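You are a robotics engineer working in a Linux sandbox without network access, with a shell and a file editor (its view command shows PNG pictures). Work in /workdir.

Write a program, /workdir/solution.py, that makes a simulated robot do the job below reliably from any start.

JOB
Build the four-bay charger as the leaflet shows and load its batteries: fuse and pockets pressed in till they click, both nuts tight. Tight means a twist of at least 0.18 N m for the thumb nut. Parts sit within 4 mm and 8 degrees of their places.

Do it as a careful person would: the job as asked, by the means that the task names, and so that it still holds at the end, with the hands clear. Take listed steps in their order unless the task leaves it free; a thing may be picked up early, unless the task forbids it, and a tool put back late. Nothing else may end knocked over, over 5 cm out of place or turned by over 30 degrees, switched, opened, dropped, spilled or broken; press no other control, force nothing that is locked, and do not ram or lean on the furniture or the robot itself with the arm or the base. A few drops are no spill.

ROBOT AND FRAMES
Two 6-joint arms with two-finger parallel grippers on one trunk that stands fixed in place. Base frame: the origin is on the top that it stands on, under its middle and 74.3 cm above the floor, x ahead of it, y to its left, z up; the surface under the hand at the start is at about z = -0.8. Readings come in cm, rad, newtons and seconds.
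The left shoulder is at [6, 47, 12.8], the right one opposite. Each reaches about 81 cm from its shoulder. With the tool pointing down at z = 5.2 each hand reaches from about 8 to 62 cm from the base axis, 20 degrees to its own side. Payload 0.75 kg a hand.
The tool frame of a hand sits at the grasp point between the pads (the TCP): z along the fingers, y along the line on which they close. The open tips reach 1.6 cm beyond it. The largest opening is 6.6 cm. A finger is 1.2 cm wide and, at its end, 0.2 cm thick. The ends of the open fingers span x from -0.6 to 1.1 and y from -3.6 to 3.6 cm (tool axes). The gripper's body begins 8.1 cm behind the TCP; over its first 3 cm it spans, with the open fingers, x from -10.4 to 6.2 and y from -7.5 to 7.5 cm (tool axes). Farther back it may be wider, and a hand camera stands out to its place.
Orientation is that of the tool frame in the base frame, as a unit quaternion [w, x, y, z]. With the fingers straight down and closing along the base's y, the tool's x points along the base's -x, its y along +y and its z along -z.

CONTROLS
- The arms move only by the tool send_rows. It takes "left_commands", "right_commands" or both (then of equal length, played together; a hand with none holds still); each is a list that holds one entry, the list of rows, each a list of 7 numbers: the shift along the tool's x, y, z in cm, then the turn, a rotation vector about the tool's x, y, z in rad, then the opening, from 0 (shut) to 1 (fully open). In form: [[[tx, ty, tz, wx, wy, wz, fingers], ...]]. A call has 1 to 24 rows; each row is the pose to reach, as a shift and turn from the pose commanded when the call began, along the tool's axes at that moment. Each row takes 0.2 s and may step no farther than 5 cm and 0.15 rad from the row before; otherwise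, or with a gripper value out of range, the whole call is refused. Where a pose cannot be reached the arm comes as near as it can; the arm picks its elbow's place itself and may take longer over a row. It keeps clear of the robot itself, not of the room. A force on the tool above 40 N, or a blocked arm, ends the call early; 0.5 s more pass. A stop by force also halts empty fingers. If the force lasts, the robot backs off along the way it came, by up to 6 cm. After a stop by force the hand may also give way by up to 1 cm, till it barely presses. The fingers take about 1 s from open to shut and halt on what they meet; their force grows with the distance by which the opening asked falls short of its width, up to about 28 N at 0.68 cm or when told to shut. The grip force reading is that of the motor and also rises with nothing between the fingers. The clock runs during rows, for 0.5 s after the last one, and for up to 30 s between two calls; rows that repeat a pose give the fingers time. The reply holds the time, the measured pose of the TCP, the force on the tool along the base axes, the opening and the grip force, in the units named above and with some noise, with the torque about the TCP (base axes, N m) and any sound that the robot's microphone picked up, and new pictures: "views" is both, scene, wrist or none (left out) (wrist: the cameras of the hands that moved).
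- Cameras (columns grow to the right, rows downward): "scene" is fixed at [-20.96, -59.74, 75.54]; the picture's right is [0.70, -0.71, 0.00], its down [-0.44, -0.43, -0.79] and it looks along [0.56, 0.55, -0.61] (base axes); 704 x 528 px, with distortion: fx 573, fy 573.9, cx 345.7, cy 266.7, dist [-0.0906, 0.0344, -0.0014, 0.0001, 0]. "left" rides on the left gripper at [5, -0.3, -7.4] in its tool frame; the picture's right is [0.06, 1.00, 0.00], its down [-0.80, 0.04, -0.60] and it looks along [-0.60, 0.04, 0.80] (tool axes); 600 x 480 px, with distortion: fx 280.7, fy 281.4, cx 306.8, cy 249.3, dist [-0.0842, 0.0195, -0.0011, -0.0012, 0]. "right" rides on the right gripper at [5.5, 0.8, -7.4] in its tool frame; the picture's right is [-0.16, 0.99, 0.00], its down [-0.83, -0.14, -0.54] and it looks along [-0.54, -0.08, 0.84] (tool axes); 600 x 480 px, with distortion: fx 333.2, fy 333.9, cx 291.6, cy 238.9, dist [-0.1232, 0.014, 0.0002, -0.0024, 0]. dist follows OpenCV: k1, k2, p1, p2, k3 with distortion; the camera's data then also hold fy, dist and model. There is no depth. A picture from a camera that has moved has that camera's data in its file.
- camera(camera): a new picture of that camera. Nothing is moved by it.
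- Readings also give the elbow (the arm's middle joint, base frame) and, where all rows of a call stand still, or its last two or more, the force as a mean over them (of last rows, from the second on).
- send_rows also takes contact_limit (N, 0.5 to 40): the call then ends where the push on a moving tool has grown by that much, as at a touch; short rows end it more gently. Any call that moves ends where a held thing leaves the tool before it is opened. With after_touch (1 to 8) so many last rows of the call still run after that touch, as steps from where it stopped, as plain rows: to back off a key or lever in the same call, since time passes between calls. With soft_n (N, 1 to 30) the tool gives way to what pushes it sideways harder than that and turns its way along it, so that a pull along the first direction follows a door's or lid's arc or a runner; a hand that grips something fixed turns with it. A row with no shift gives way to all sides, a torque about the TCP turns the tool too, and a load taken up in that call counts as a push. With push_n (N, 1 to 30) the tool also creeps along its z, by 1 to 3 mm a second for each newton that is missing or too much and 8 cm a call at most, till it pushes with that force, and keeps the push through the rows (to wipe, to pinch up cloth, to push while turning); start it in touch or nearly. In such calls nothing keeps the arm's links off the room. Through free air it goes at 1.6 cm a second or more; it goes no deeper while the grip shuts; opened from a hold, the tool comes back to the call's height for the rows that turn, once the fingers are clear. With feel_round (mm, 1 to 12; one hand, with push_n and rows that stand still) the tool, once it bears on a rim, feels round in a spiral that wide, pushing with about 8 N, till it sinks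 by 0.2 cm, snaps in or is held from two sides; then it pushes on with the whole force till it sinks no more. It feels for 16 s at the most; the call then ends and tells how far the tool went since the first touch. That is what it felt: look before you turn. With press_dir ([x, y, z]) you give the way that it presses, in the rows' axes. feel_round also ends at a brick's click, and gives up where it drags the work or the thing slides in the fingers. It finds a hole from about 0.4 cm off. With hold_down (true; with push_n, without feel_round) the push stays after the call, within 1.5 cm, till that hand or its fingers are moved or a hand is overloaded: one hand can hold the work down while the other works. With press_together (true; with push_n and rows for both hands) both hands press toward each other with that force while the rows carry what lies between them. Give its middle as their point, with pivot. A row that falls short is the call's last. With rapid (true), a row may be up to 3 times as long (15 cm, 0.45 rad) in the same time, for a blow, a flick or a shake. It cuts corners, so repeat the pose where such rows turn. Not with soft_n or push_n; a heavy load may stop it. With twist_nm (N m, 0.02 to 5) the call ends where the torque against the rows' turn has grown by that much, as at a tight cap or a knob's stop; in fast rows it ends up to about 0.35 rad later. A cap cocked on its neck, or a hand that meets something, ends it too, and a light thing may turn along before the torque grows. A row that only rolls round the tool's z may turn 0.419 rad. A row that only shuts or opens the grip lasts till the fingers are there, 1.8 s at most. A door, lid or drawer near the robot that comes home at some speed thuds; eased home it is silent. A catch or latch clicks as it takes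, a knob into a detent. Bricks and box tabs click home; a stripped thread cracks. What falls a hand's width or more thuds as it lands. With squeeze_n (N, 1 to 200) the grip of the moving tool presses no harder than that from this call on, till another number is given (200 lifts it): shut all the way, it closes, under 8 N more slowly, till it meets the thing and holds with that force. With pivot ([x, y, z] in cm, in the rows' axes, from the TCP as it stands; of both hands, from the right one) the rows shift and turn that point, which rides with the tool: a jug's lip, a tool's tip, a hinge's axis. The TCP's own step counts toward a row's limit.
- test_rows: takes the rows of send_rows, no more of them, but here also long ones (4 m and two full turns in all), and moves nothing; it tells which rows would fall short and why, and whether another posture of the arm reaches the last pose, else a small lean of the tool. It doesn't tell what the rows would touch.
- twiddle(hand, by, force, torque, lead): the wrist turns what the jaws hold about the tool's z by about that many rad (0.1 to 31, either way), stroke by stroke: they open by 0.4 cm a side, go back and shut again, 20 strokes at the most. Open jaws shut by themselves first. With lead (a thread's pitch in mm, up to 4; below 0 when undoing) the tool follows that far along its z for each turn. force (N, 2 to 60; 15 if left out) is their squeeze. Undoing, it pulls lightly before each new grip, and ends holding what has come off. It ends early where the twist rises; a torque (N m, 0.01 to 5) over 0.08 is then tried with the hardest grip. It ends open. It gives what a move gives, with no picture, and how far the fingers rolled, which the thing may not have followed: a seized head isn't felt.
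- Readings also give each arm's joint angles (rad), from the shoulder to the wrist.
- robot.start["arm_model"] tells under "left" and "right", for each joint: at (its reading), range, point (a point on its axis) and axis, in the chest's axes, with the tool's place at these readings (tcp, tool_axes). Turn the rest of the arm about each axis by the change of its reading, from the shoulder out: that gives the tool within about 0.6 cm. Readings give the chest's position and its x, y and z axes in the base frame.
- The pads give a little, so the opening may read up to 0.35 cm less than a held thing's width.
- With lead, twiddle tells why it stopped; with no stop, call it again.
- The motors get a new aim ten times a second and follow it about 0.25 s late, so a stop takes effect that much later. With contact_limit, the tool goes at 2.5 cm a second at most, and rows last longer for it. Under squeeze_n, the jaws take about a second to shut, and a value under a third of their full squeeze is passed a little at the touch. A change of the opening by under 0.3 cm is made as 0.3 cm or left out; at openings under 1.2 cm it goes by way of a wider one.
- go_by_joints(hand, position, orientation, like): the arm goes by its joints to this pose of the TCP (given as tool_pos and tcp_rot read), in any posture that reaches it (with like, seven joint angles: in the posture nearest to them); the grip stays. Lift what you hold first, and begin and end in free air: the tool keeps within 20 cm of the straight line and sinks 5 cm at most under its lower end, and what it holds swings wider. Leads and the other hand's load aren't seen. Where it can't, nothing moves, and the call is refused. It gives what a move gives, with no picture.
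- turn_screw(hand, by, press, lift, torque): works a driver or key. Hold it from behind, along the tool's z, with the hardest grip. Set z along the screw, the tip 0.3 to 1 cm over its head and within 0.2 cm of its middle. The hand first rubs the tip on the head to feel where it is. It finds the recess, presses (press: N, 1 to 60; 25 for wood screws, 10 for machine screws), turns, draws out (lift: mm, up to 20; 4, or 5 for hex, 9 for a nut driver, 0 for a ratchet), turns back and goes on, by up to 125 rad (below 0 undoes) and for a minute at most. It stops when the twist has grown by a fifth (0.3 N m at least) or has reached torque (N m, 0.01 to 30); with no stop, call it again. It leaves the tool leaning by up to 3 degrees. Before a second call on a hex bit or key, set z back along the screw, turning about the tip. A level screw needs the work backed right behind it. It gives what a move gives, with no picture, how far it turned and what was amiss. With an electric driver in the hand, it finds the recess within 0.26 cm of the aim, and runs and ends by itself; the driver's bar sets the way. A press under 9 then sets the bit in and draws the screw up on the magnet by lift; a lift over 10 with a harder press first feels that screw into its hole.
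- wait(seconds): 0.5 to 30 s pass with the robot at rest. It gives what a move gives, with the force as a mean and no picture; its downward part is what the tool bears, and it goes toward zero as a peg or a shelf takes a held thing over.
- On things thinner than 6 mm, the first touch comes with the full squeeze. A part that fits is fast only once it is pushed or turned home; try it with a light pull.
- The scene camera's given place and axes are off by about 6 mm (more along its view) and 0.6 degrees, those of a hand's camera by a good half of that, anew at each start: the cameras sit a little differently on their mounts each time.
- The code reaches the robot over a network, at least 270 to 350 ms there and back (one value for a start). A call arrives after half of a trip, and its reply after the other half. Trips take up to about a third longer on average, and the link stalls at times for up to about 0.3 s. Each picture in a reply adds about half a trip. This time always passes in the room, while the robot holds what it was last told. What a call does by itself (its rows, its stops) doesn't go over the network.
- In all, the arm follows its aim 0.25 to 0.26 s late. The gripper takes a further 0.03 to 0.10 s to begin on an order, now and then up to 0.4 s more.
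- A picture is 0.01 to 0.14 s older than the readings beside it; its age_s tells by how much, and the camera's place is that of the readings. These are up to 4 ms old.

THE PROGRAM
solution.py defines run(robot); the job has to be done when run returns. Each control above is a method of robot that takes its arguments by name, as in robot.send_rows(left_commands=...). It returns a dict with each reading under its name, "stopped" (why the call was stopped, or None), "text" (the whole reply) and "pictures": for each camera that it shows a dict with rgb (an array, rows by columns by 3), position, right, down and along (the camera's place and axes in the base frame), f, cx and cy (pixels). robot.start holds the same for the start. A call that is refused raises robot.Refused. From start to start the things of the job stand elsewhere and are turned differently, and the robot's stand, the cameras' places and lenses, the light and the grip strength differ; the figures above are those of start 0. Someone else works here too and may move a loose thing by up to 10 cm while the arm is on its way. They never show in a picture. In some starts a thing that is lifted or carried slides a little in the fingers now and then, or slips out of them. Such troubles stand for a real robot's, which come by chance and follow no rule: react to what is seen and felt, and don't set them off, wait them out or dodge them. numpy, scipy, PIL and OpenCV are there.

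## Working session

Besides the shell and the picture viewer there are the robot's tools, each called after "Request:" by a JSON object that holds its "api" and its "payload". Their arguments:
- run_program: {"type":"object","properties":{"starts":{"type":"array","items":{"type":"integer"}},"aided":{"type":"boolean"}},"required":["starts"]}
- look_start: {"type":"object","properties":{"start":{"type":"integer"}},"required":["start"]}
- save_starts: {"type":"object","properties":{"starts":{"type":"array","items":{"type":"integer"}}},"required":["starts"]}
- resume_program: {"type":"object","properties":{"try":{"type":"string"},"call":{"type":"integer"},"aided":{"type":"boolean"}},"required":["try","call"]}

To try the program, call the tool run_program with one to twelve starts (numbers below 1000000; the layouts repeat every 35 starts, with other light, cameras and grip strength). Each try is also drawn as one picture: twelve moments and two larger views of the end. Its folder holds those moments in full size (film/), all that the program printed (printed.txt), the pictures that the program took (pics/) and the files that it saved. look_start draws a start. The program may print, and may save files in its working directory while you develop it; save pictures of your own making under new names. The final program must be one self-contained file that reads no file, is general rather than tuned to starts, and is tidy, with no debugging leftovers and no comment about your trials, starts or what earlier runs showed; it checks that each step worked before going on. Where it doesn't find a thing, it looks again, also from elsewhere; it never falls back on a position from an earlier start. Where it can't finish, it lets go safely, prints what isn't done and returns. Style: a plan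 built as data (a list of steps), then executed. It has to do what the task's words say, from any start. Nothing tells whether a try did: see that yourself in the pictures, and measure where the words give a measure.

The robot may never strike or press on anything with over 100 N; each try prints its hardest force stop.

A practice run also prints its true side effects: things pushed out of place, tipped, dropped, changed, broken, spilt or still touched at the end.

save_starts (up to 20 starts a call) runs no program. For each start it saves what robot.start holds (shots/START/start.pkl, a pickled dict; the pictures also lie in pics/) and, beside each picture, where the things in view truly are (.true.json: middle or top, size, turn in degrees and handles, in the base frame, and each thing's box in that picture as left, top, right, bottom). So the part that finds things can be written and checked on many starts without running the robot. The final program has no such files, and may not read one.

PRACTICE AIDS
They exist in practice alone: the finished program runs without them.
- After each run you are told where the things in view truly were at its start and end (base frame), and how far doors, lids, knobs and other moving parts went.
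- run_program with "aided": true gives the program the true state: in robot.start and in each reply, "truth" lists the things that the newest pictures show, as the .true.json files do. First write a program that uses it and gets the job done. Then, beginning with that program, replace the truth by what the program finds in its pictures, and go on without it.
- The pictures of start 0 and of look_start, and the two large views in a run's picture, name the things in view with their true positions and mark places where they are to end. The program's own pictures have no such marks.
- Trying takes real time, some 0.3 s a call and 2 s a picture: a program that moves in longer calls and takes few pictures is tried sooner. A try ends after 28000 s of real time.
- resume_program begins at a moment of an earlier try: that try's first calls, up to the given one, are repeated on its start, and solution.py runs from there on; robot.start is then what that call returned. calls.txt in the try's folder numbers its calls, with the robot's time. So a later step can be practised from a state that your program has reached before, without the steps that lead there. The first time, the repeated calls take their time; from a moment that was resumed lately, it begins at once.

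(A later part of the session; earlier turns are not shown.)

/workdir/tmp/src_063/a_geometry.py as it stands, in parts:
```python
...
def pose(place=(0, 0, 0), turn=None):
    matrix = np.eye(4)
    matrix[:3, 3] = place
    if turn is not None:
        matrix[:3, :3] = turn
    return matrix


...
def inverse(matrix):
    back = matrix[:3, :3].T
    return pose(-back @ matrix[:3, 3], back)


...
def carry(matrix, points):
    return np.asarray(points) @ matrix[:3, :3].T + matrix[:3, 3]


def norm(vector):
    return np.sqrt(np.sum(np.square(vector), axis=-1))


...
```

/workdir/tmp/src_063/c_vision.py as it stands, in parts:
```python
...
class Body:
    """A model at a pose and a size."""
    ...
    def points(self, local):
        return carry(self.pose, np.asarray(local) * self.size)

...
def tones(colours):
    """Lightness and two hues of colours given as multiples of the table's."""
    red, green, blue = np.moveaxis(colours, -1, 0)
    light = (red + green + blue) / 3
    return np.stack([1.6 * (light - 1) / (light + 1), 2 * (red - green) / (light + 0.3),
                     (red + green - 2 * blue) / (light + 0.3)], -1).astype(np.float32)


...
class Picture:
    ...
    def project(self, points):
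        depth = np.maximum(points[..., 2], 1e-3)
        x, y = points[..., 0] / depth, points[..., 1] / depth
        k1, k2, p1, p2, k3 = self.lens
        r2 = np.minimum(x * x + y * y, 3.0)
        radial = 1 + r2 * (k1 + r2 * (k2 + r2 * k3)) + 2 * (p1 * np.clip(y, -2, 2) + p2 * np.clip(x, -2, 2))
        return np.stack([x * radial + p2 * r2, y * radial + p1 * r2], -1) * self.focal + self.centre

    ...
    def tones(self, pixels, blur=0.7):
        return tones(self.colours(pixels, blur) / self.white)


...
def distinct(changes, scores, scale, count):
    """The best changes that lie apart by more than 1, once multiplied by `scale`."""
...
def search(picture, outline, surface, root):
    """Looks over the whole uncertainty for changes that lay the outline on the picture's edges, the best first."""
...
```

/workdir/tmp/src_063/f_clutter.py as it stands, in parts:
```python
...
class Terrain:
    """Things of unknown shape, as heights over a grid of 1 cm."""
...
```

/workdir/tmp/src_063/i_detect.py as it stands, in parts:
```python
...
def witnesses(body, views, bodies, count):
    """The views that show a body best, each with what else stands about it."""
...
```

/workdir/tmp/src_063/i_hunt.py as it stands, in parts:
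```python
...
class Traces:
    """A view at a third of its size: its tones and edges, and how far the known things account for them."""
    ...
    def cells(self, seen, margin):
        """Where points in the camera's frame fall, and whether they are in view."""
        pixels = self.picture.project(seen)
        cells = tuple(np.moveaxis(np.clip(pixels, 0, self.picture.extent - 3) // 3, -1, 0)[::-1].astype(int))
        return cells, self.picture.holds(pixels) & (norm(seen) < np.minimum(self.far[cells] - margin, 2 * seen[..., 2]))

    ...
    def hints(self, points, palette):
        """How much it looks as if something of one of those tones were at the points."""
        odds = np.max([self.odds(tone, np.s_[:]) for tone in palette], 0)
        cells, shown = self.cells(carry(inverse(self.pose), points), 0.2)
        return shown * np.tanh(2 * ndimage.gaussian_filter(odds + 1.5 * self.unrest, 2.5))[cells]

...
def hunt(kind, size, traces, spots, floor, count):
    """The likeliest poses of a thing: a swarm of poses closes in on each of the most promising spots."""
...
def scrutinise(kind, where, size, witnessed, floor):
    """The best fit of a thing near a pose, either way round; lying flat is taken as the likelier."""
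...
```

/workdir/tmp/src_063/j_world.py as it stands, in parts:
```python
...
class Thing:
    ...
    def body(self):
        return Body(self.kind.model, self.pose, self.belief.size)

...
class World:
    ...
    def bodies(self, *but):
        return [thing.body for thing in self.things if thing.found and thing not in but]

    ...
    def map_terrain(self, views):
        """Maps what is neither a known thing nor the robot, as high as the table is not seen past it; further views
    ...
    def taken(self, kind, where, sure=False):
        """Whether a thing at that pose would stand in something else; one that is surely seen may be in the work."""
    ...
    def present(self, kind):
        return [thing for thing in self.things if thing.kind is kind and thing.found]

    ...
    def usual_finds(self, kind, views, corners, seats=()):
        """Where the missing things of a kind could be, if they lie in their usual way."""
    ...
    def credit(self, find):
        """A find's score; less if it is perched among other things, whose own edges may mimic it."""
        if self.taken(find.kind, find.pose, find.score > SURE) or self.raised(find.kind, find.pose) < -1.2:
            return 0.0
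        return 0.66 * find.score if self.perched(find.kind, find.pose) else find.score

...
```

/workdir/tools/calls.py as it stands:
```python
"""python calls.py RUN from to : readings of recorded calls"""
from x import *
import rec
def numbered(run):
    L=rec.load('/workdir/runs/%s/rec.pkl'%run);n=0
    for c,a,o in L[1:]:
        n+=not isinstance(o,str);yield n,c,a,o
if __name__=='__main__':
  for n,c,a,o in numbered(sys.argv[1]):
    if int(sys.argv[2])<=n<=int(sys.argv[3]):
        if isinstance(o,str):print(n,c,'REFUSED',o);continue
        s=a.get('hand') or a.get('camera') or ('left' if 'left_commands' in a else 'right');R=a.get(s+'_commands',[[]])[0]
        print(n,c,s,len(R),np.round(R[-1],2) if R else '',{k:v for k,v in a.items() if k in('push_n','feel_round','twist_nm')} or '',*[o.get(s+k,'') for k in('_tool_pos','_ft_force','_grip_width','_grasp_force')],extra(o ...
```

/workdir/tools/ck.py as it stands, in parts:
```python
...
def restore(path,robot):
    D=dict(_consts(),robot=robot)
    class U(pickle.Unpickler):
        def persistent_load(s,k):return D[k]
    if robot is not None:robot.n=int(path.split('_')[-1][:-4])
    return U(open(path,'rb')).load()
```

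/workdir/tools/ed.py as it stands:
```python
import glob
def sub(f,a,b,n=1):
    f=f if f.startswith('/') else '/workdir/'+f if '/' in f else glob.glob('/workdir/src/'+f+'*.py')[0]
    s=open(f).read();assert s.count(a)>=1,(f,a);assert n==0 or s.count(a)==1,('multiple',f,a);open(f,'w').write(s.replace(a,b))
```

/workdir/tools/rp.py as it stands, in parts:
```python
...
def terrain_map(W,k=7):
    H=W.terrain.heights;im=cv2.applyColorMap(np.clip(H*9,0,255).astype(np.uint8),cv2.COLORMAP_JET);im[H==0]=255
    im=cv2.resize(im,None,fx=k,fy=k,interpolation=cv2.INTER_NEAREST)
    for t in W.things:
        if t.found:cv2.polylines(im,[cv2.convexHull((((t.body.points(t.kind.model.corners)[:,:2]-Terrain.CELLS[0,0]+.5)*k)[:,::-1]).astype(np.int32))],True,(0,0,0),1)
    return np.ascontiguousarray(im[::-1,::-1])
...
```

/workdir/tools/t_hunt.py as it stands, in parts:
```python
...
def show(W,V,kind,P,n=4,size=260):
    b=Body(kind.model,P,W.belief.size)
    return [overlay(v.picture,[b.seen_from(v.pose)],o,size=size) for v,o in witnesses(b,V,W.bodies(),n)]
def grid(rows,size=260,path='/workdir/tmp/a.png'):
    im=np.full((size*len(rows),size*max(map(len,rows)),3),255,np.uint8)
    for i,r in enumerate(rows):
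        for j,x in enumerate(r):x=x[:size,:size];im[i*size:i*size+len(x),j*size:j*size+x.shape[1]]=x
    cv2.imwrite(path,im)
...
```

View /workdir/tmp/a.png

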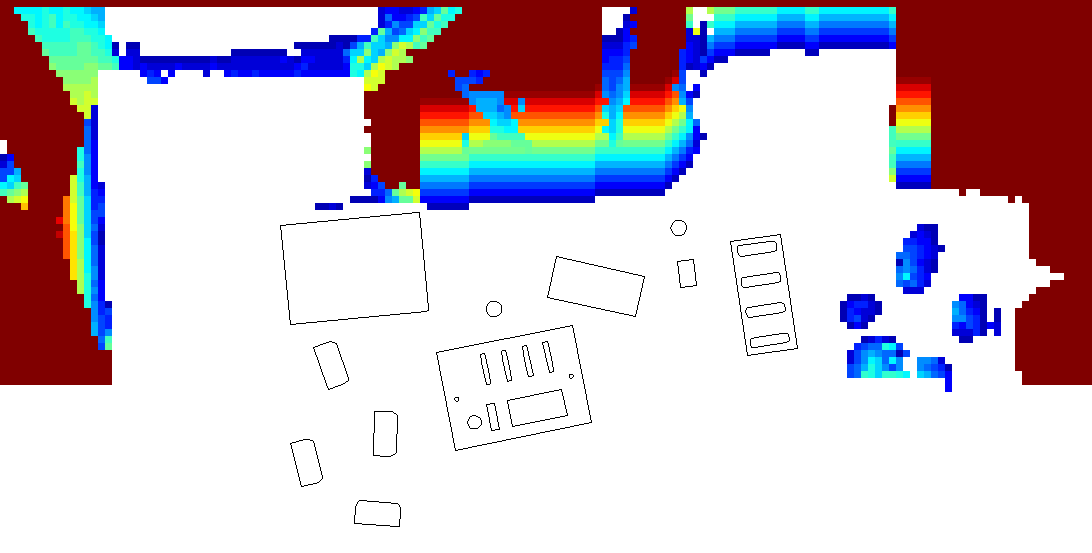

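```bash
cd /workdir/tools; cat ../src/i_detect.py; grep -n -A14 "^FUSE\b\|def fuse\|^HOLDER" ../src/b_models.py | head -70
```

```text
# --------------------------------------------------------------------------
# Finding things in a set of views
# --------------------------------------------------------------------------

BENCH = np.array([[-6.0, -60.0], [72.0, 74.0]])    # corners of the area that the arms can work in
SURE, DOUBTFUL = 0.47, 0.35                        # scores above which a find is beyond doubt, and worth a try


def table_colour(view):
    """The commonest colour where the view shows the bench."""
    rays = view.window.rays[view.window.room > 0]
    eye, down = view.pose[:3, 3], rays @ view.pose[:3, :3].T
    spots = eye[:2] + down[:, :2] * eye[2] / np.maximum(-down[:, 2:], 1e-3)
    inside = ((spots > (8, -55)) & (spots < (55, 55))).all(1)
    colours = view.picture.colours(view.picture.project(rays[inside] if inside.sum() > 200 else rays))
    light = colours.mean(1)
    return np.median(colours[light >= 0.6 * np.percentile(light, 85)], axis=0) + 1


def grain(sharp, soft):
    """Tones in which fine contrast takes the place of lightness."""
    return np.concatenate([np.minimum(3 * np.abs(sharp - soft)[..., :1], 0.4), sharp[..., 1:]], -1)


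def top_view(views, corners, height, cell, grainy=False):
    """The views laid over each other on a level plane: what lies at that height comes out sharp."""
    xs, ys = (np.arange(low, high, cell, dtype=np.float32) for low, high in np.transpose(corners))
    points = np.stack([*np.meshgrid(xs, ys), np.full((len(ys), len(xs)), height, np.float32)], -1)
    total, weights = np.zeros(points.shape, np.float32), np.full(points.shape[:2], 1e-4, np.float32)
    for view in views:
        seen = carry(inverse(view.pose).astype(np.float32), points)
        far = norm(seen)
        steep = (view.pose[2, 3] - height) / far
        near = (steep > 0.55) & (seen[..., 2] > 0.55 * far)
        weight = np.minimum(view.window.margins(seen[near]) / 20, 1) ** 2 * (25 * steep[near] / far[near]) ** 2
        pixels = view.picture.project(seen[near])
        found = view.picture.tones(pixels, 0.7 if grainy else 4 * cell)
        total[near] += weight[:, None] * (grain(found, view.picture.tones(pixels, 2.0)) if grainy else found)
        weights[near] += weight
    shown = (ndimage.find_objects((weights > 1e-3).astype(int)) or [np.s_[:1, :1]])[0]
    return points[shown], cv2.GaussianBlur(total[shown] / weights[shown][..., None], (0, 0), 0.7)


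class Rest:
    """One way in which a kind of thing can lie on a level floor, with its look from above."""

    def __init__(self, kind, turn=(0, 0, 0), floor=0.0, focus=None, cell=0.25, grainy=False):
        self.kind, self.cell, self.grainy = kind, cell, grainy
        corners = kind.model.corners @ rot(turn).T
        low, high = corners.min(0), corners.max(0)
        self.pose = pose([*-(low + high)[:2] / 2, floor - low[2]], rot(turn))
        self.half = (high - low)[:2] / 2
        self.focus = floor + (high[2] - low[2] if focus is None else focus)
        upright = abs(self.pose[2, 2]) > 0.9
        period = 2 * math.pi / (len(kind.twins) if upright else 1)
        count = 1 if upright and kind.round else int(period * max(norm(self.half) / cell / 2.5, 4))
        self.yaws = np.arange(count) * period / count

    def pattern(self):
        """What `top_view` shows of the thing (three layers), and where that counts (the fourth)."""
        reach = int((norm(self.half) + 1) / self.cell)
        steps = (np.arange(4 * reach + 2) / 2 - reach - 0.25) * self.cell
        points = np.stack([*np.meshgrid(steps, steps), np.full((len(steps),) * 2, self.focus)], -1)
        layers, paler = [], np.float32([1, 0.5, 0.5])    # a grainy thing's colour shows from one side only
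        for bearing in np.arange(8) * math.pi / 4:
            eye = rot(Z * bearing) @ (35, 0, 60)
            colours = cast([Body(self.kind.look, shifted(self.pose, -eye))], unit(points - eye).reshape(-1, 3))[1]
            found = tones(colours / TABLE).reshape(points.shape)
            layers.append(grain(found, cv2.GaussianBlur(found, (0, 0), 1.3)) * paler if self.grainy else found)
        counts = (np.abs(points[..., :2]) < self.half + 0.8).all(-1)
        blurred = cv2.GaussianBlur(np.mean(layers, 0), (0, 0), 1.6)
        return cv2.resize(np.dstack([blurred, counts]), None, fx=0.5, fy=0.5, interpolation=cv2.INTER_AREA)

    def candidates(self, views, corners, floor, size, count):
        """The poses at which the views look most like the thing, with their likeness."""
        points, picture = top_view(views, corners, floor + self.focus * size, self.cell * size, self.grainy)
        light, power = picture[..., 0].copy(), (picture ** 2).sum(2)
        side, scores = len(self.pattern), []
        layers = [k for k in range(3) if np.ptp(self.pattern[..., k]) > 0.1]
        for yaw in self.yaws:
            spun = cv2.warpAffine(self.pattern, cv2.getRotationMatrix2D((side // 2,) * 2, -yaw / DEG, 1), (side, side))
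            wanted, weight = spun[..., :3], spun[..., 3] / spun[..., 3].sum()
            wanted[..., 0] -= (wanted[..., 0] * weight).sum()
            common = sum(cv2.filter2D(picture[..., k], -1, wanted[..., k] * weight) for k in layers)
            found = cv2.filter2D(power, -1, weight) - cv2.filter2D(light, -1, weight) ** 2
            own = ((wanted ** 2).sum(2) * weight).sum()
            scores.append(common / np.sqrt(own * (np.abs(found) + 0.1 * own)))
        best, yaws = np.max(scores, 0), self.yaws[np.argmax(scores, 0)]
        peaks = np.argwhere(best == ndimage.maximum_filter(best, 7))
        peaks = peaks[np.argsort(-best[tuple(peaks.T)])[:count]]
        local = pose(self.pose[:3, 3] * size, self.pose[:3, :3])
        return [(float(best[i, j]), pose([*points[i, j, :2], floor], rot(Z * yaws[i, j])) @ local) for i, j in peaks]


USUAL_RESTS = {
    CHASSIS: Rest(CHASSIS, focus=1.6, cell=0.5), COVER: Rest(COVER, focus=COVER_TOP, cell=0.6),
    PACK_RACK: Rest(PACK_RACK, focus=4.0, cell=0.4), CARD_RACK: Rest(CARD_RACK, focus=RACK_FLOOR, cell=0.4),
    PACK: Rest(PACK, floor=RACK_FLOOR, focus=6.7), CARD: Rest(CARD, floor=RACK_FLOOR, focus=3.6),
    SUPPLY: Rest(SUPPLY, cell=0.3, grainy=True), POCKET: Rest(POCKET, QUARTER * X, focus=1.5),
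    FAN: Rest(FAN, focus=3.0), CAPACITOR: Rest(CAPACITOR), FUSE: Rest(FUSE, QUARTER * Y),
    NUT: Rest(NUT, cell=0.2), HOLDER: Rest(HOLDER, focus=1.0),
}


def nearby(body, bodies):
    """Those of the bodies (all in a camera's frame) that overlap the first one in the picture."""
    def extent(one):
        return math.asin(min(one.radius / norm(one.middle), 1)) + 2 * (one.radius > norm(one.middle))
    return [other for other in bodies if angle(body.middle, other.middle) < extent(body) + extent(other)]


def knurled(picture, nut):
    """Whether the nearer rim shows the scallops of a thumb nut."""
    rims = np.reshape(circles((1.08, 1.15, 1.22), NUT_RIMS[int(nut.middle @ nut.pose[:3, 2] < 0)], 180), (3, -1, 3))
    waves = np.abs(np.fft.rfft(picture.colours(picture.project(nut.points(rims))).mean((0, 2))))
    return waves[NUT_SCALLOPS] > 2.2 * np.median(waves[NUT_SCALLOPS - 4:NUT_SCALLOPS + 5])


@dataclass(eq=False)
class Find:
    """A pose at which a kind of thing may lie, and how well (0 to 1) its edges and colours agree with the views."""
    kind: Kind
    pose: np.ndarray
    score: float = 0.0


def witnesses(body, views, bodies, count):
    """The views that show a body best, each with what else stands about it."""
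    ranked = []
    for view in views:
        seen = body.seen_from(view.pose)
        if view.window.margins(seen.middle) > 0:
            others = view.fingers + nearby(seen, [other.seen_from(view.pose) for other in bodies + view.other_fingers])
            share = Surface(view.picture, seen, others).share
            if share > 0.3:
                ranked.append((share / norm(seen.middle), view, others))
    return [entry[1:] for entry in sorted(ranked, key=lambda entry: -entry[0])[:count]]


def examine(kind, where, size, witnessed, level=True):
    """Fits a thing, which may be known to rest on a level floor, to a few views; scores it by the better half."""
    upright, turn = adjoint(pose(kind.model.middle * size, where[:3, :3].T)), min(25 / kind.model.radius, 8)
    doubt = upright @ (spread((0.3, 0.3, 0.06), (0.5, 0.5, turn)) if level else spread(0.3, turn)) @ upright.T
    slack, marks, smooth = np.pad(spread(0.07, 0.15), (0, 1)), [0.0], 0
    for view, others in witnessed:
        guess = Body(kind.look, where, size).seen_from(view.pose)
        result = fit(view.picture, guess, np.pad(doubt, (0, 1)) + slack, others, 200)
        if result.match > 0.35:
            information, gradient = result.told(guess, slack)
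            doubt = np.linalg.inv(np.linalg.inv(doubt) + information[:6, :6])
            where = where @ nudge(doubt @ gradient[:6])
            doubt *= 2
    for view, others in witnessed:
        result = fit(view.picture, Body(kind.look, where, size).seen_from(view.pose), slack, others, 200)
        marks.append(result.match * math.sqrt(Surface(view.picture, result.body, others).match()))
        smooth += kind is NUT and abs(where[2, 2]) > 0.7 and not knurled(view.picture, result.body)
    score = float(np.mean(sorted(marks)[-max(len(marks) // 2, 2):]))
    return Find(kind, where, score / 3 if 2 * smooth > len(witnessed) else score)


def spot_tones(body, witnessed, spots, normal):
    """For each view: the tones at spots on a body, which spots show, how squarely the face shows, and how far off."""
    for view, others in witnessed:
        seen = body.seen_from(view.pose)
        points = seen.points(spots)
        pixels, middle = view.picture.project(points), points.mean(0)
        shown = view.picture.holds(pixels) & (cast([seen, *others], unit(points))[0] > norm(points) - 0.6)
        yield view.picture.tones(pixels), shown, -unit(middle) @ seen.pose[:3, :3] @ normal, norm(middle)


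def circles(radii, height, count=24):
    turns = np.arange(count) * 2 * math.pi / count
    return [(radius * math.cos(turn), radius * math.sin(turn), height) for radius in radii for turn in turns]


def band_evidence(pack, witnessed):
    """How many points about a pack's band are seen to have its colour."""
    girth = [*itertools.product(np.linspace(-2.4, 2.4, 9), (-0.73, 0.73)), (-2.95, 0), (2.95, 0)]
    spots = [(x, y, z) for x, y in girth for z in (6.2, 6.5, 6.8, 7.1)]
    return sum(np.sum(found[shown, 1] < -0.35) for found, shown, _, _ in spot_tones(pack, witnessed, spots, Y))


def label_evidence(pack, witnessed):
    """Above 0 if a pack is lighter where its label should be than beside it."""
    spots = [(x, -0.73, z) for z in np.linspace(2.5, 5.9, 10) for x in (-2.8, -2.4, -2, -1, 0, 1, 2, 2.4, 2.8)]
    evidence = 0.0
    for found, shown, facing, _ in spot_tones(pack, witnessed, spots, -Y):
        lighter = np.clip(found[:, 0].reshape(-1, 3, 3).min(2) @ (-0.5, 1, -0.5), 0, 0.4)
        evidence += max(facing, 0) ** 2 * shown.reshape(-1, 9).all(1) @ (lighter - 0.12)
    return evidence


def lid_evidence(capacitor, witnessed):
    """Above 0 if a capacitor is pale and not blue where its top should be."""
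    seen = spot_tones(capacitor, witnessed, circles((0.25, 0.5), 3.5), Z)
    return sum(np.median(found[:, 2]) + 0.25 for found, shown, facing, _ in seen if facing > 0.28 and shown.all())


def boss_evidence(nut, witnessed):
    """Above 0 if a nut's face shows a dark line where the edge of its boss should be."""
    seen = spot_tones(nut, witnessed, circles((0.58, 0.74, 0.9), NUT_RIMS[0]), -Z)
    return sum(np.maximum(np.diff(found[:, 0].reshape(3, -1), 2, 0), 0).mean() * far - 0.33
               for found, shown, facing, far in seen if facing > 0.6 and shown.all())


# What tells a thing's ends or faces apart, and the half turn (axis, height of its middle) that swaps them.
MARKS = {PACK: [(band_evidence, X, 3.715), (label_evidence, Z, 0)], CAPACITOR: [(lid_evidence, X, 1.75)],
         NUT: [(boss_evidence, X, np.mean(NUT_RIMS))]}


def swung(body, turn):
    """The pose of a body turned about its middle by a rotation vector."""
    return pose(body.middle) @ turned(turn) @ pose(-body.middle) @ body.pose


def bare_table(view):
    """Which pixels of a view, at a third of its size, belong to wide and even patches of the table's colour."""
    small = cv2.resize(smoothed(view.picture, 1.0), None, fx=1 / 3, fy=1 / 3, interpolation=cv2.INTER_AREA)
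    found = tones(small / view.picture.white)
    slope = np.hypot(*(norm(change) for change in np.gradient(found, axis=(0, 1))))
    patches = ndimage.label((slope < 0.025) & (np.abs(found[..., 0] + 0.07) < 0.25) & (norm(found[..., 1:]) < 0.12))[0]
    return (patches > 0) & (np.bincount(patches.ravel())[patches] > 0.02 * patches.size)


def carve(views, bodies, cells, floor, levels=30):
    """For each cm above the cells: how many of the views look there, and how many see that it is empty."""
    points = np.concatenate(np.broadcast_arrays(cells[..., None, :1], cells[..., None, 1:],
                                                floor + 0.5 + np.arange(levels)[:, None]), -1).astype(np.float32)
    looks, clears = np.zeros(points.shape[:-1]), np.zeros(points.shape[:-1])
    for view in views:
        bare, picture = bare_table(view), view.picture
        far = cast([body.seen_from(view.pose) for body in bodies], view.window.rays.reshape(-1, 3))[0]
        far = ndimage.minimum_filter(far.reshape(view.window.room.shape), 3)
        far = cv2.resize(far, bare.shape[::-1], interpolation=cv2.INTER_NEAREST)
        room = 3 * ndimage.distance_transform_edt(bare | (far < 500))
        seen = carry(inverse(view.pose).astype(np.float32), points)
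        shown = view.window.margins(seen) > 12
        column, row = (picture.project(seen[shown]) / 3).astype(int).T
        distance = norm(seen[shown])
        passed = distance < np.where(bare, 1e3, far)[row, column] + 1
        looks[shown] += passed
        clears[shown] += passed & (room[row, column] * distance > 0.5 * picture.focal[0])
    return np.array([looks, clears], np.float32)


68:def fuse_solids():
69-    return [box(0, 0, 0.26, 2.1, (0, 1.18), METAL), box(0, 0, 0.84, 2.9, (1.18, 3.38), ORANGE)]
70-
71-
72-def nut_solids(bore):
73-    return [rod(0, 0, 2.33, NUT_RIMS, WHITE), rod(0, 0, 1.48, (0, NUT_RIMS[0]), WHITE),
74-            rod(0, 0, 0.63, (-0.005, 1.605), bore)]
75-
76-
77-def pocket_solids():
78-    return ([loft([(5.62, 1.34, 0), (6.02, 1.74, 0.2), (6.02, 1.74, 0.82)], BLACK),
79-             box(0, 0, 6.74, 2.27, (0.82, POCKET_FLOOR), BLACK, False)]
80-            + frame(0, 0, 6.12, 1.65, 0.31, (0.82, 3.43), BLACK))
81-
82-
--
125:FUSE = Kind("fuse", fuse_solids(), [(0, 0, 0.4, 2.2, 0, 1.2), (0, 0, 0.9, 2.9, 1.2, 3.4)])
126-NUT = Kind("nut", nut_solids(DULL), twins=12, look=nut_solids(BLACK))
127-POCKET = Kind("pocket", pocket_solids())
128-PACK = Kind("pack", pack_solids(), twins=1, mass=0.08)
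129-CARD_RACK = Kind("card rack", rack_solids(13.6, 6.32, 3.6, (0.7, 4.6), 0.45, 1.6),
130-                 [(0, 0, 13.6, 6.32, 0, RACK_FLOOR)] + [(3.6 * slot, 0, 1.76, 5.66, 0, 1.6) for slot in SLOTS])
131-PACK_RACK = Kind("pack rack", pack_rack_solids(()), look=pack_rack_solids(SLOTS))
132:HOLDER = Kind("fuse holder", rack_solids(2.4, 3.9, 0, (0.5, 2.3), 0.4, 1.6, slots=1))
133-
134-FULL_OPENING = 6.6
135-FINGER_TIP = 1.65
136-FINGER_OUTLINE = [(-0.21, 0, FINGER_TIP), (0.78, 0, FINGER_TIP), (-0.21, 0.16, FINGER_TIP), (0.78, 0.16, FINGER_TIP),
137-                  (3.0, 0.6, -5), (-2.6, 0.67, -5), (2.2, 3.1, -5), (-2.6, 3.1, -5), (-2.6, 0.8, -8), (-2.6, 3, -8)]
138-FINGERS = {side: Model([Solid(np.array(FINGER_OUTLINE) * (1, side, 1), BLACK, False)]) for side in (-1, 1)}
139-
140-
141-def finger_balls():
142-    """Balls (x, y, z, radius) that fill the finger on the tool's +y side when the grip is shut."""
143-    balls = []
144-    for back in (0.1, 0.5, 1.0, 1.7, 2.6, 3.7, 5.1, 6.7, 8.4):
145-        radius = min(0.08 + 0.175 * back, 1.25)
146-        first, last = max(-0.21 - 0.36 * back, -2.4), min(0.78 + 0.29 * back, 2.9)
```

```bash
cd /workdir/tools; cat > /tmp/t.py <<'E'
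from t_hunt import *
W,t,V,spots,T=restore('/workdir/runs/063_start96/ck_hunt_506.pkl',None)
s=W.belief.size
print([x for x in T if x['name']=='fuse'][-1])
p=np.array([34.2,-22.8,1.3-0.2])
ims=[]
for v in V:
    q=carry(inverse(v.pose),p);c=v.picture.project(q);r=4*300/q[2];k=130/r
    ims.append(cv2.warpAffine(np.ascontiguousarray(v.picture.raw[...,::-1]).astype(np.uint8),np.array([[k,0,130-k*c[0]],[0,k,130-k*c[1]]]),(260,260),flags=cv2.INTER_CUBIC))
tr_=[Traces(v,W.bodies(t)+v.other_fingers,W.shapeless) for v in V]
pal=tones(np.unique(FUSE.model.colours,axis=0)/TABLE)
h=sum(x.hints(spots,pal) for x in tr_)
D=distinct(spots,h,np.eye(3)/2,14);print([(d.round(1).tolist(),round(float(h[norm(spots-d).argmin()]),2)) for d in D]);print('near',h[norm(spots-p)<1].max())
H=hunt(FUSE,s,tr_,spots,W.floor,14)
for P in H[:6]:
    F=scrutinise(FUSE,P,s,witnesses(Body(FUSE.model,P,s),V,W.bodies(t),6),W.floor)
    print(carry(P,FUSE.model.middle*s).round(1),P[2,:3].round(1),'%.2f'%F.score,carry(F.pose,FUSE.model.middle*s).round(1),F.pose[2,:3].round(1),W.credit(F),W.taken(FUSE,F.pose,True))
grid([ims[:4],ims[4:],show(W,V,FUSE,H[0])])
E
OMP_NUM_THREADS=1 python3 - < /tmp/t.py
```

```text
{'name': 'fuse', 'centre': [34.2, -22.8, 1.3], 'size': [0.9, 2.7, 3.2], 'yaw': 97.0, 'tilt': 2, 'foot_top_z': [-0.3, 2.9]}
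[([34.400001525878906, -22.899999618530273, 1.7000000476837158], 5.09), ([32.599998474121094, -22.899999618530273, 2.9000000953674316], 4.85), ([46.400001525878906, -21.700000762939453, -0.699999988079071], 4.4), ([45.20000076293945, -21.700000762939453, 1.100000023841858], 2.6), ([34.400001525878906, -24.700000762939453, -0.10000000149011612], 1.97), ([17.600000381469727, -37.900001525878906, 1.100000023841858], 1.77), ([21.200000762939453, -7.900000095367432, -0.10000000149011612], 1.7), ([26.0, -6.699999809265137, -0.699999988079071], 1.59), ([18.799999237060547, -8.5, -0.10000000149011612], 1.49), ([23.600000381469727, -7.900000095367432, 1.100000023841858], 1.49), ([17.600000381469727, -9.100000381469727, 1.7000000476837158], 1.28), ([39.79999923706055, -21.700000762939453, 1.100000023841858], 1.25), ([41.599998474121094, -21.700000762939453, -0.699999988079071], 1.25), ([36.20000076293945, -22.899999618530273, -0.10000000149011612], 1.12)]
near 5.0931398563808274
[ 33.3 -22.7   1.6] [ 0.1 -0.1  1. ] 0.88 [ 33.3 -22.8   1.3] [ 0. -0.  1.] 0.0 True
[ 33.4 -22.9   1.4] [-0. -0.  1.] 0.87 [ 33.3 -22.8   1.3] [ 0. -0.  1.] 0.0 True
[ 33.4 -22.7   1.5] [-0.1  0.2  1. ] 0.86 [ 33.3 -22.8   1.3] [-0.  0.  1.] 0.0 True
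[ 33.8 -22.7   1. ] [ 0.  -0.4  0.9] 0.86 [ 33.3 -22.8   1.3] [0. 0. 1.] 0.0 True
[ 16.7 -38.    0.5] [ 0.5  0.1 -0.9] 0.15 [ 16.4 -37.8   0.6] [ 0.4 -0.   0.9] 0.14630849961315878 False
[24.2 -7.2  0.8] [-0.4 -0.3 -0.9] 0.08 [24.2 -7.2  0.8] [-0.4 -0.3 -0.9] 0.08457765167366318 False
```

View /workdir/tmp/a.png

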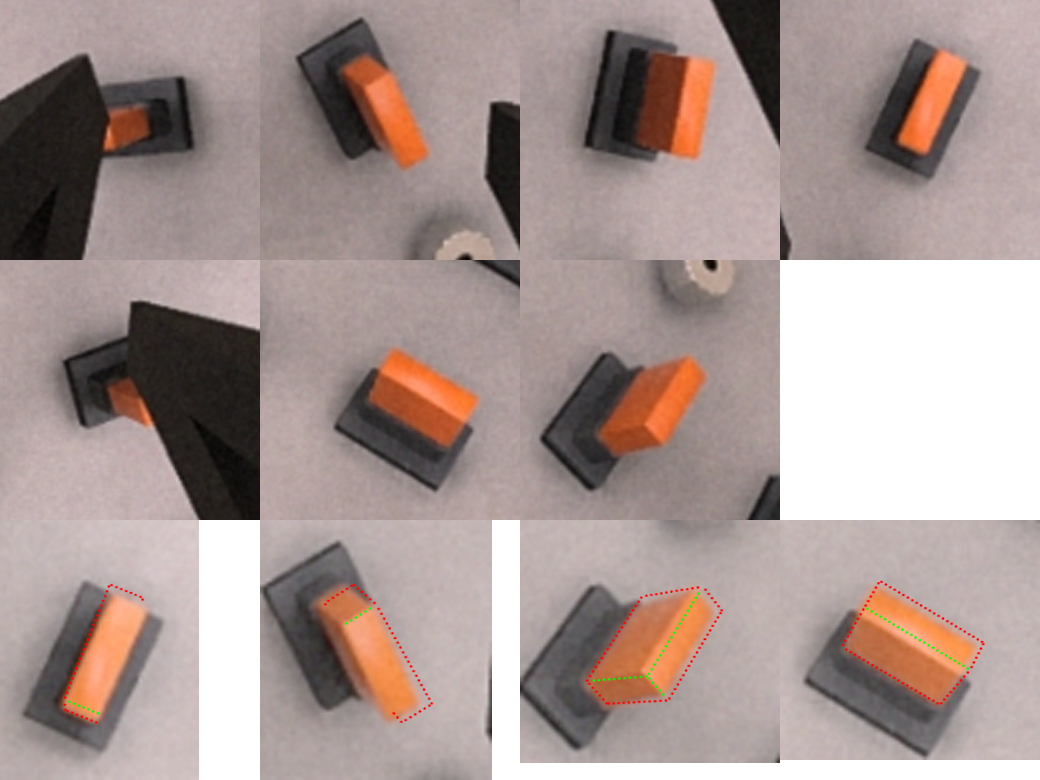

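```bash
cd /workdir/tools; grep -n "RACKS\|rack_places\|in_slot" ../src/*.py; for r in "516 522" "868 872" "1733 1739" "1744 1750"; do OMP_NUM_THREADS=1 python3 calls.py 063_start96 $r | cut -c1-260; echo; done
```

```text
../src/j_world.py:11:RACKS = {CARD: (CARD_RACK, 3.6, 0), PACK: (PACK_RACK, 4.6, QUARTER)}    # rack, pitch of its slots, turn in a slot
../src/j_world.py:217:        hosts = {thing.kind for thing in self.things if sure and thing.fitted} - {kind} | set(RACKS.get(kind, ())[:1])
../src/j_world.py:225:    def rack_places(self, kind, slots):
../src/j_world.py:227:        rack_kind, pitch, turn = RACKS.get(kind, (None, 0, 0))
../src/j_world.py:231:    def in_slot(self, thing):
../src/j_world.py:232:        return any(norm((place - thing.pose)[:3, 3]) < 0.7 for place in self.rack_places(thing.kind, SLOTS))
../src/j_world.py:237:        yield from (where for where in self.rack_places(kind, (*SLOTS, -1, 0, 1)) if not self.taken(kind, where))
../src/m_work.py:449:        self.move, self.thing = min(options, key=lambda option: option[0].cost + 8 * self.world.in_slot(option[1]))
516 send_rows left 14 [-6.12  9.39 -2.42 -0.53  0.11  1.46  1.  ]  [36.14, 50.39, 22.38] [-3.8, 0.4, -1.4] 6.55 0.1 
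517 camera left 0       
518 send_rows left 6 [ 7.49 13.8   0.5  -0.28  0.05 -0.2   1.  ]  [51.79, 50.64, 24.19] [-5.4, 0.7, -1.8] 6.55 0.1 
519 camera left 0       
520 send_rows left 7 [ 1.87 11.28  2.92  0.19  0.44  0.56  1.  ]  [61.21, 50.17, 25.9] [-3.6, -1.4, 5.2] 6.39 0.0 stopped in row 7 (left hand): the force on the tool passed its limit at 49 N (the readings are from after the stop); the commanded pose is now the
521 go_by_joints left 0   [61.37, 50.09, 25.89] [4.8, -0.6, 1.7] 6.07 0.1 
522 send_rows left 11 [-13.45   6.   -15.55  -0.95  -0.27   0.46   1.  ]  [53.44, 30.5, 24.36] [6.6, -2.1, 2.1] 6.58 0.0 

868 send_rows left 10 [ 15.96 -15.52 -19.33  -0.2    0.27  -0.38   1.  ]  [34.6, 0.89, 43.95] [0.1, -0.8, -3.1] 6.58 0.1 
869 send_rows left 21 [-12.83 -59.43  12.01   1.46  -0.36  -1.24   1.  ]  [57.71, 52.39, 22.53] [-16.4, -4.5, -1.3] 6.58 0.0 
870 camera left 0       
871 send_rows left 24 [-15.03  -0.75  -8.42   0.97  -0.4   -2.74   1.  ]  [57.77, 46.94, 20.24] [-9.9, 0.6, -2.9] 6.58 0.1 stopped in row 10 (left hand): the arm was blocked (hand on something outside); the commanded pose is now the measured one
872 go_by_joints left 0   [57.76, 46.97, 20.37] [-7.6, 1.3, -3.5] 6.58 0.1 

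1733 send_rows left 4 [ 1.88 -0.37  0.7   0.01  0.11 -0.38  1.  ]  [17.0, 0.25, 22.39] [4.6, -8.8, 1.7] 6.58 0.1 
1734 camera left 0       
1735 go_by_joints left 0   [16.99, 0.26, 22.39] [1.4, -3.0, 1.4] 6.58 0.1 
1736 send_rows left 11 [-12.13  -4.94 -28.35   0.83  -0.19  -0.35   1.  ]  [39.87, 4.69, 43.51] [-5.8, 5.7, -6.4] 6.58 0.1 
1737 send_rows left 15 [-45.07  10.27  -4.09   0.07  -0.59  -1.13   1.  ]  [61.34, 30.86, 25.88] [1.7, 0.1, 5.7] 6.58 0.2 stopped in row 14 (left hand): the force on the tool passed its limit at 40 N (the readings are from after the stop); the commanded pose i
1738 go_by_joints left 0   [61.32, 30.85, 25.91] [-3.3, 0.6, -2.4] 6.58 0.1 
1739 send_rows left 18 [-16.95  17.81 -19.45  -0.24  -0.31   2.12   1.  ]  [33.62, 44.36, 31.87] [4.2, -1.0, 2.4] 6.58 0.0 

1744 camera right 0       
1745 send_rows right 12 [-25.72  10.51 -15.28  -0.46  -0.1    1.35   1.  ]  [49.44, -15.57, 24.58] [-9.1, -4.1, -2.5] 6.6 0.0 
1746 camera right 0       
1747 send_rows right 6 [ -8.46   7.99 -11.39  -0.37   0.22   0.39   1.  ]  [59.46, -27.82, 27.98] [11.9, 2.0, 3.6] 6.6 0.0 
1748 send_rows right 5 [-3.8   4.84  8.68  0.04 -0.04  0.04  1.  ]  [63.61, -26.93, 22.12] [-1.3, -0.9, 0.6] 6.6 0.1 stopped in row 5 (right hand): the force on the tool passed its limit at 48 N (the readings are from after the stop); the commanded pose is now
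1749 go_by_joints right 0   [63.6, -26.94, 22.36] [-6.4, -0.2, -3.2] 6.6 0.1 
1750 send_rows right 24 [-10.92  -7.22 -10.69   1.34  -0.63  -2.45   1.  ]  [50.61, -37.19, 23.59] [8.1, 2.6, 0.7] 6.6 0.0 
```

```bash
cd /workdir/tools; cat > /tmp/t.py <<'E'
from rp import *
import re as _re
best={}
for p in sorted(glob.glob('/workdir/runs/*/ck_0_*.pkl')):
    m=_re.search(r'(\d+)_start(\d+)',p)
    if int(m[1])>=47:best[int(m[2])%35]=p
print(sorted(best))
ims=[]
for l,p in sorted(best.items()):
    try:L,_=restore(p,None)
    except Exception as e:print(l,'ERR',e);continue
    W=L.world;H=W.terrain.heights;C=Terrain.CELLS
    # leaflet front edge
    mid=(np.abs(C[0,:,1])<30)
    solid=H>3
    beh=np.cumprod(solid[::-1],0).sum(0)
    edge=73-np.sort(beh[np.abs(C[0,:,1])<58])[-15]
    far=max(t.body.points(t.kind.model.corners)[:,0].max() for t in W.things if t.found)
    wall=[int(x) for x in C[(H>=45).all(1),0,0][:1]]
    print(l,p.split('/')[-2],'edge',edge,'wall',wall,'farthest thing %.1f'%far)
    im=terrain_map(W,2);cv2.putText(im,str(l),(3,150),0,.5,(0,0,255));ims.append(im)
ims+=[ims[0]*0]*(-len(ims)%5)
cv2.imwrite('/workdir/tmp/a.png',np.vstack([np.hstack(ims[i:i+5]) for i in range(0,len(ims),5)]))
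E
OMP_NUM_THREADS=1 python3 - < /tmp/t.py
```

```text
[0, 1, 2, 3, 4, 5, 6, 7, 8, 9, 10, 11, 12, 13, 14, 15, 16, 17, 18, 19, 20, 21, 22, 23, 24, 25, 26, 27, 28, 29, 30, 31, 32]
0 052_start105 edge 55 wall [] farthest thing 56.5
1 052_start106 edge 51 wall [] farthest thing 58.0
2 053_start107 edge 54 wall [] farthest thing 56.1
3 050_start108 edge 56 wall [] farthest thing 57.2
4 053_start109 edge 50 wall [] farthest thing 55.3
5 053_start110 edge 54 wall [] farthest thing 59.7
6 053_start111 edge 56 wall [] farthest thing 62.3
7 053_start112 edge 49 wall [] farthest thing 49.9
8 053_start113 edge 54 wall [] farthest thing 53.4
9 053_start114 edge 49 wall [] farthest thing 50.3
10 053_start115 edge 51 wall [] farthest thing 52.9
11 053_start116 edge 54 wall [] farthest thing 52.9
12 053_start117 edge 43 wall [] farthest thing 47.9
13 053_start118 edge 53 wall [] farthest thing 58.7
14 053_start119 edge 55 wall [] farthest thing 60.6
15 050_start85 edge 50 wall [] farthest thing 64.4
16 050_start86 edge 56 wall [] farthest thing 54.5
17 050_start87 edge 53 wall [] farthest thing 58.7
18 050_start88 edge 51 wall [] farthest thing 57.5
19 050_start89 edge 50 wall [] farthest thing 49.7
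20 063_start90 edge 49 wall [72] farthest thing 48.5
21 063_start91 edge 53 wall [72] farthest thing 54.1
22 056_start57 edge 49 wall [72] farthest thing 54.5
23 063_start93 edge 48 wall [72] farthest thing 59.3
24 063_start94 edge 51 wall [72] farthest thing 53.6
25 063_start95 edge 50 wall [72] farthest thing 56.5
26 063_start96 edge 45 wall [72] farthest thing 45.2
27 063_start97 edge 51 wall [72] farthest thing 54.7
28 063_start98 edge 49 wall [72] farthest thing 60.5
29 062_start99 edge 47 wall [70] farthest thing 44.6
30 062_start100 edge 51 wall [72] farthest thing 54.6
31 062_start101 edge 54 wall [72] farthest thing 57.1
32 062_start102 edge 49 wall [69] farthest thing 58.7
```

View /workdir/tmp/a.png

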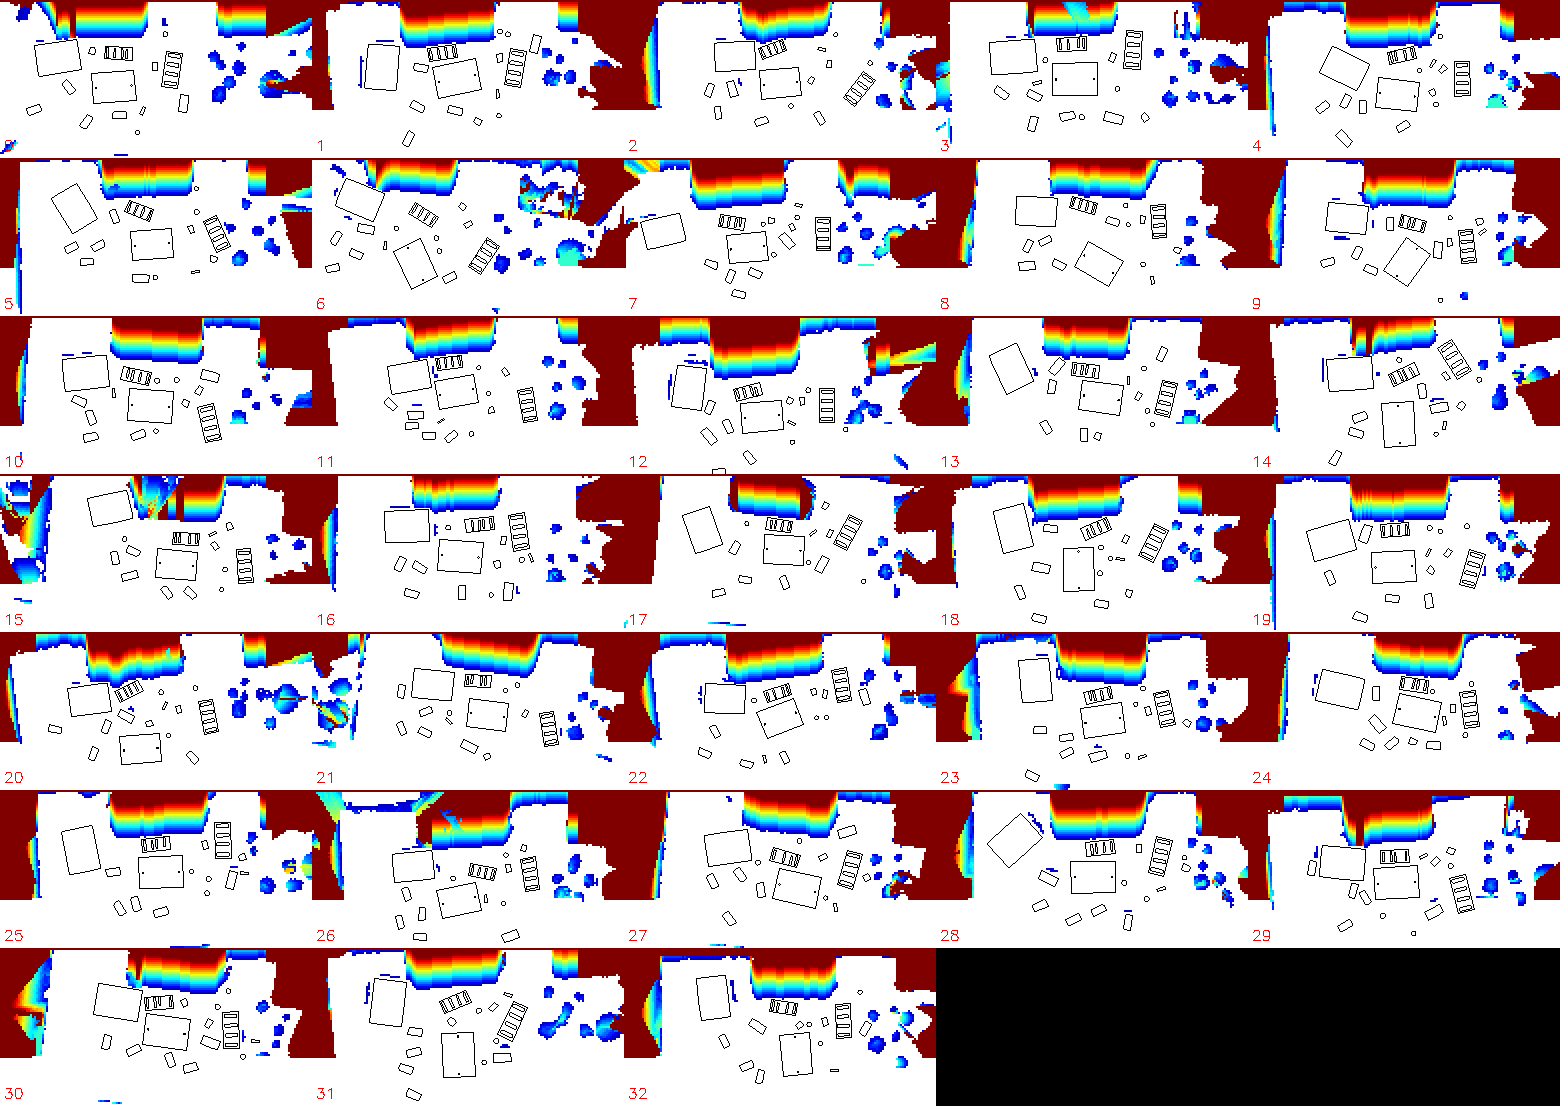

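```bash
cd /workdir/tools; cat > /tmp/t.py <<'E'
from ed import sub
sub('j_','''LEAFLET_LEAN = 30 * DEG
UNMAPPED = [(80, 0, 60, 300, 0, 34), (90, 0, 50, 300, 0, 200), (35, -90, 70, 56, 0, 24)]''','''LEAFLET_LEAN = 30 * DEG
LEAFLET_DEPTH = 17   # cm from its lower edge to the back of its stand, behind which a wall may be
UNMAPPED = [(80, 0, 60, 300, 0, 34), (85, 0, 50, 300, 0, 200), (35, -90, 70, 56, 0, 24)]''')
sub('j_','''RACKS = {CARD: (CARD_RACK, 3.6, 0), PACK: (PACK_RACK, 4.6, QUARTER)}    # rack, pitch of its slots, turn in a slot
''','''RACKS = {CARD: (CARD_RACK, 3.6, 0), PACK: (PACK_RACK, 4.6, QUARTER),    # rack, pitch of its slots, turn in a slot
         FUSE: (HOLDER, 0, 0)}
''')
sub('j_','''        wall = -1 - behind[-1, np.abs(cells[0, :, 1]) < 58].min()
''','''        depths = np.sort(behind[-1, np.abs(cells[0, :, 1]) < 58])
        wall = -1 - max(depths[0], depths[-20] - LEAFLET_DEPTH)
''')
sub('j_','''        return [rack.pose @ pose(np.array([slot * pitch, 0, RACK_FLOOR]) * self.belief.size, rot(turn * Z))
                for rack in self.present(rack_kind) for slot in slots]''','''        return [rack.pose @ pose(np.array([along, 0, RACK_FLOOR]) * self.belief.size, rot(turn * Z))
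                for rack in self.present(rack_kind) for along in dict.fromkeys(slot * pitch for slot in slots)]''')
E
python3 - < /tmp/t.py; cat > /tmp/t.py <<'E'
from t_hunt import *
W,t,V,spots,T=restore('/workdir/runs/063_start96/ck_hunt_506.pkl',None)
s=W.belief.size
F=W.usual_finds(FUSE,V,np.array([[18,-38],[50,-6]]))
print([(round(x.score,2),round(W.credit(x),2),x.pose[:3,3].round(1)) for x in F])
import re as _re
best={}
for p in sorted(glob.glob('/workdir/runs/*/ck_0_*.pkl')):
    m=_re.search(r'(\d+)_start(\d+)',p)
    if int(m[1])>=56:best[int(m[2])]=p
for l,p in sorted(best.items(),key=lambda e:e[0]%35):
    L,_=restore(p,None);W=L.world;W.terrain=None;W.map_terrain([]);H=W.terrain.heights;C=Terrain.CELLS
    far=max(t.body.points(t.kind.model.corners)[:,0].max() for t in W.things if t.found)
    print(l%35,l,'wall',C[(H>=45).all(1),0,0][:1],'far %.1f'%far)
E
OMP_NUM_THREADS=1 python3 - < /tmp/t.py
```

```text
[(0.8, 0.8, array([ 33.3, -22.8,  -0.3]))]
20 55 wall [64.] far 48.5
20 90 wall [65.] far 48.5
21 56 wall [68.] far 54.1
21 91 wall [69.] far 54.1
22 57 wall [65.] far 54.5
23 58 wall [63.] far 59.4
23 93 wall [63.] far 59.3
24 59 wall [66.] far 53.7
24 94 wall [66.] far 53.6
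25 60 wall [66.] far 56.7
25 95 wall [66.] far 56.5
26 61 wall [60.] far 45.2
26 96 wall [60.] far 45.2
27 62 wall [67.] far 54.9
27 97 wall [67.] far 54.7
28 63 wall [65.] far 60.5
28 98 wall [64.] far 60.5
29 64 wall [62.] far 44.5
29 99 wall [63.] far 44.6
30 65 wall [67.] far 54.6
30 100 wall [66.] far 54.6
31 66 wall [69.] far 56.9
31 101 wall [70.] far 57.1
32 102 wall [64.] far 58.7
```

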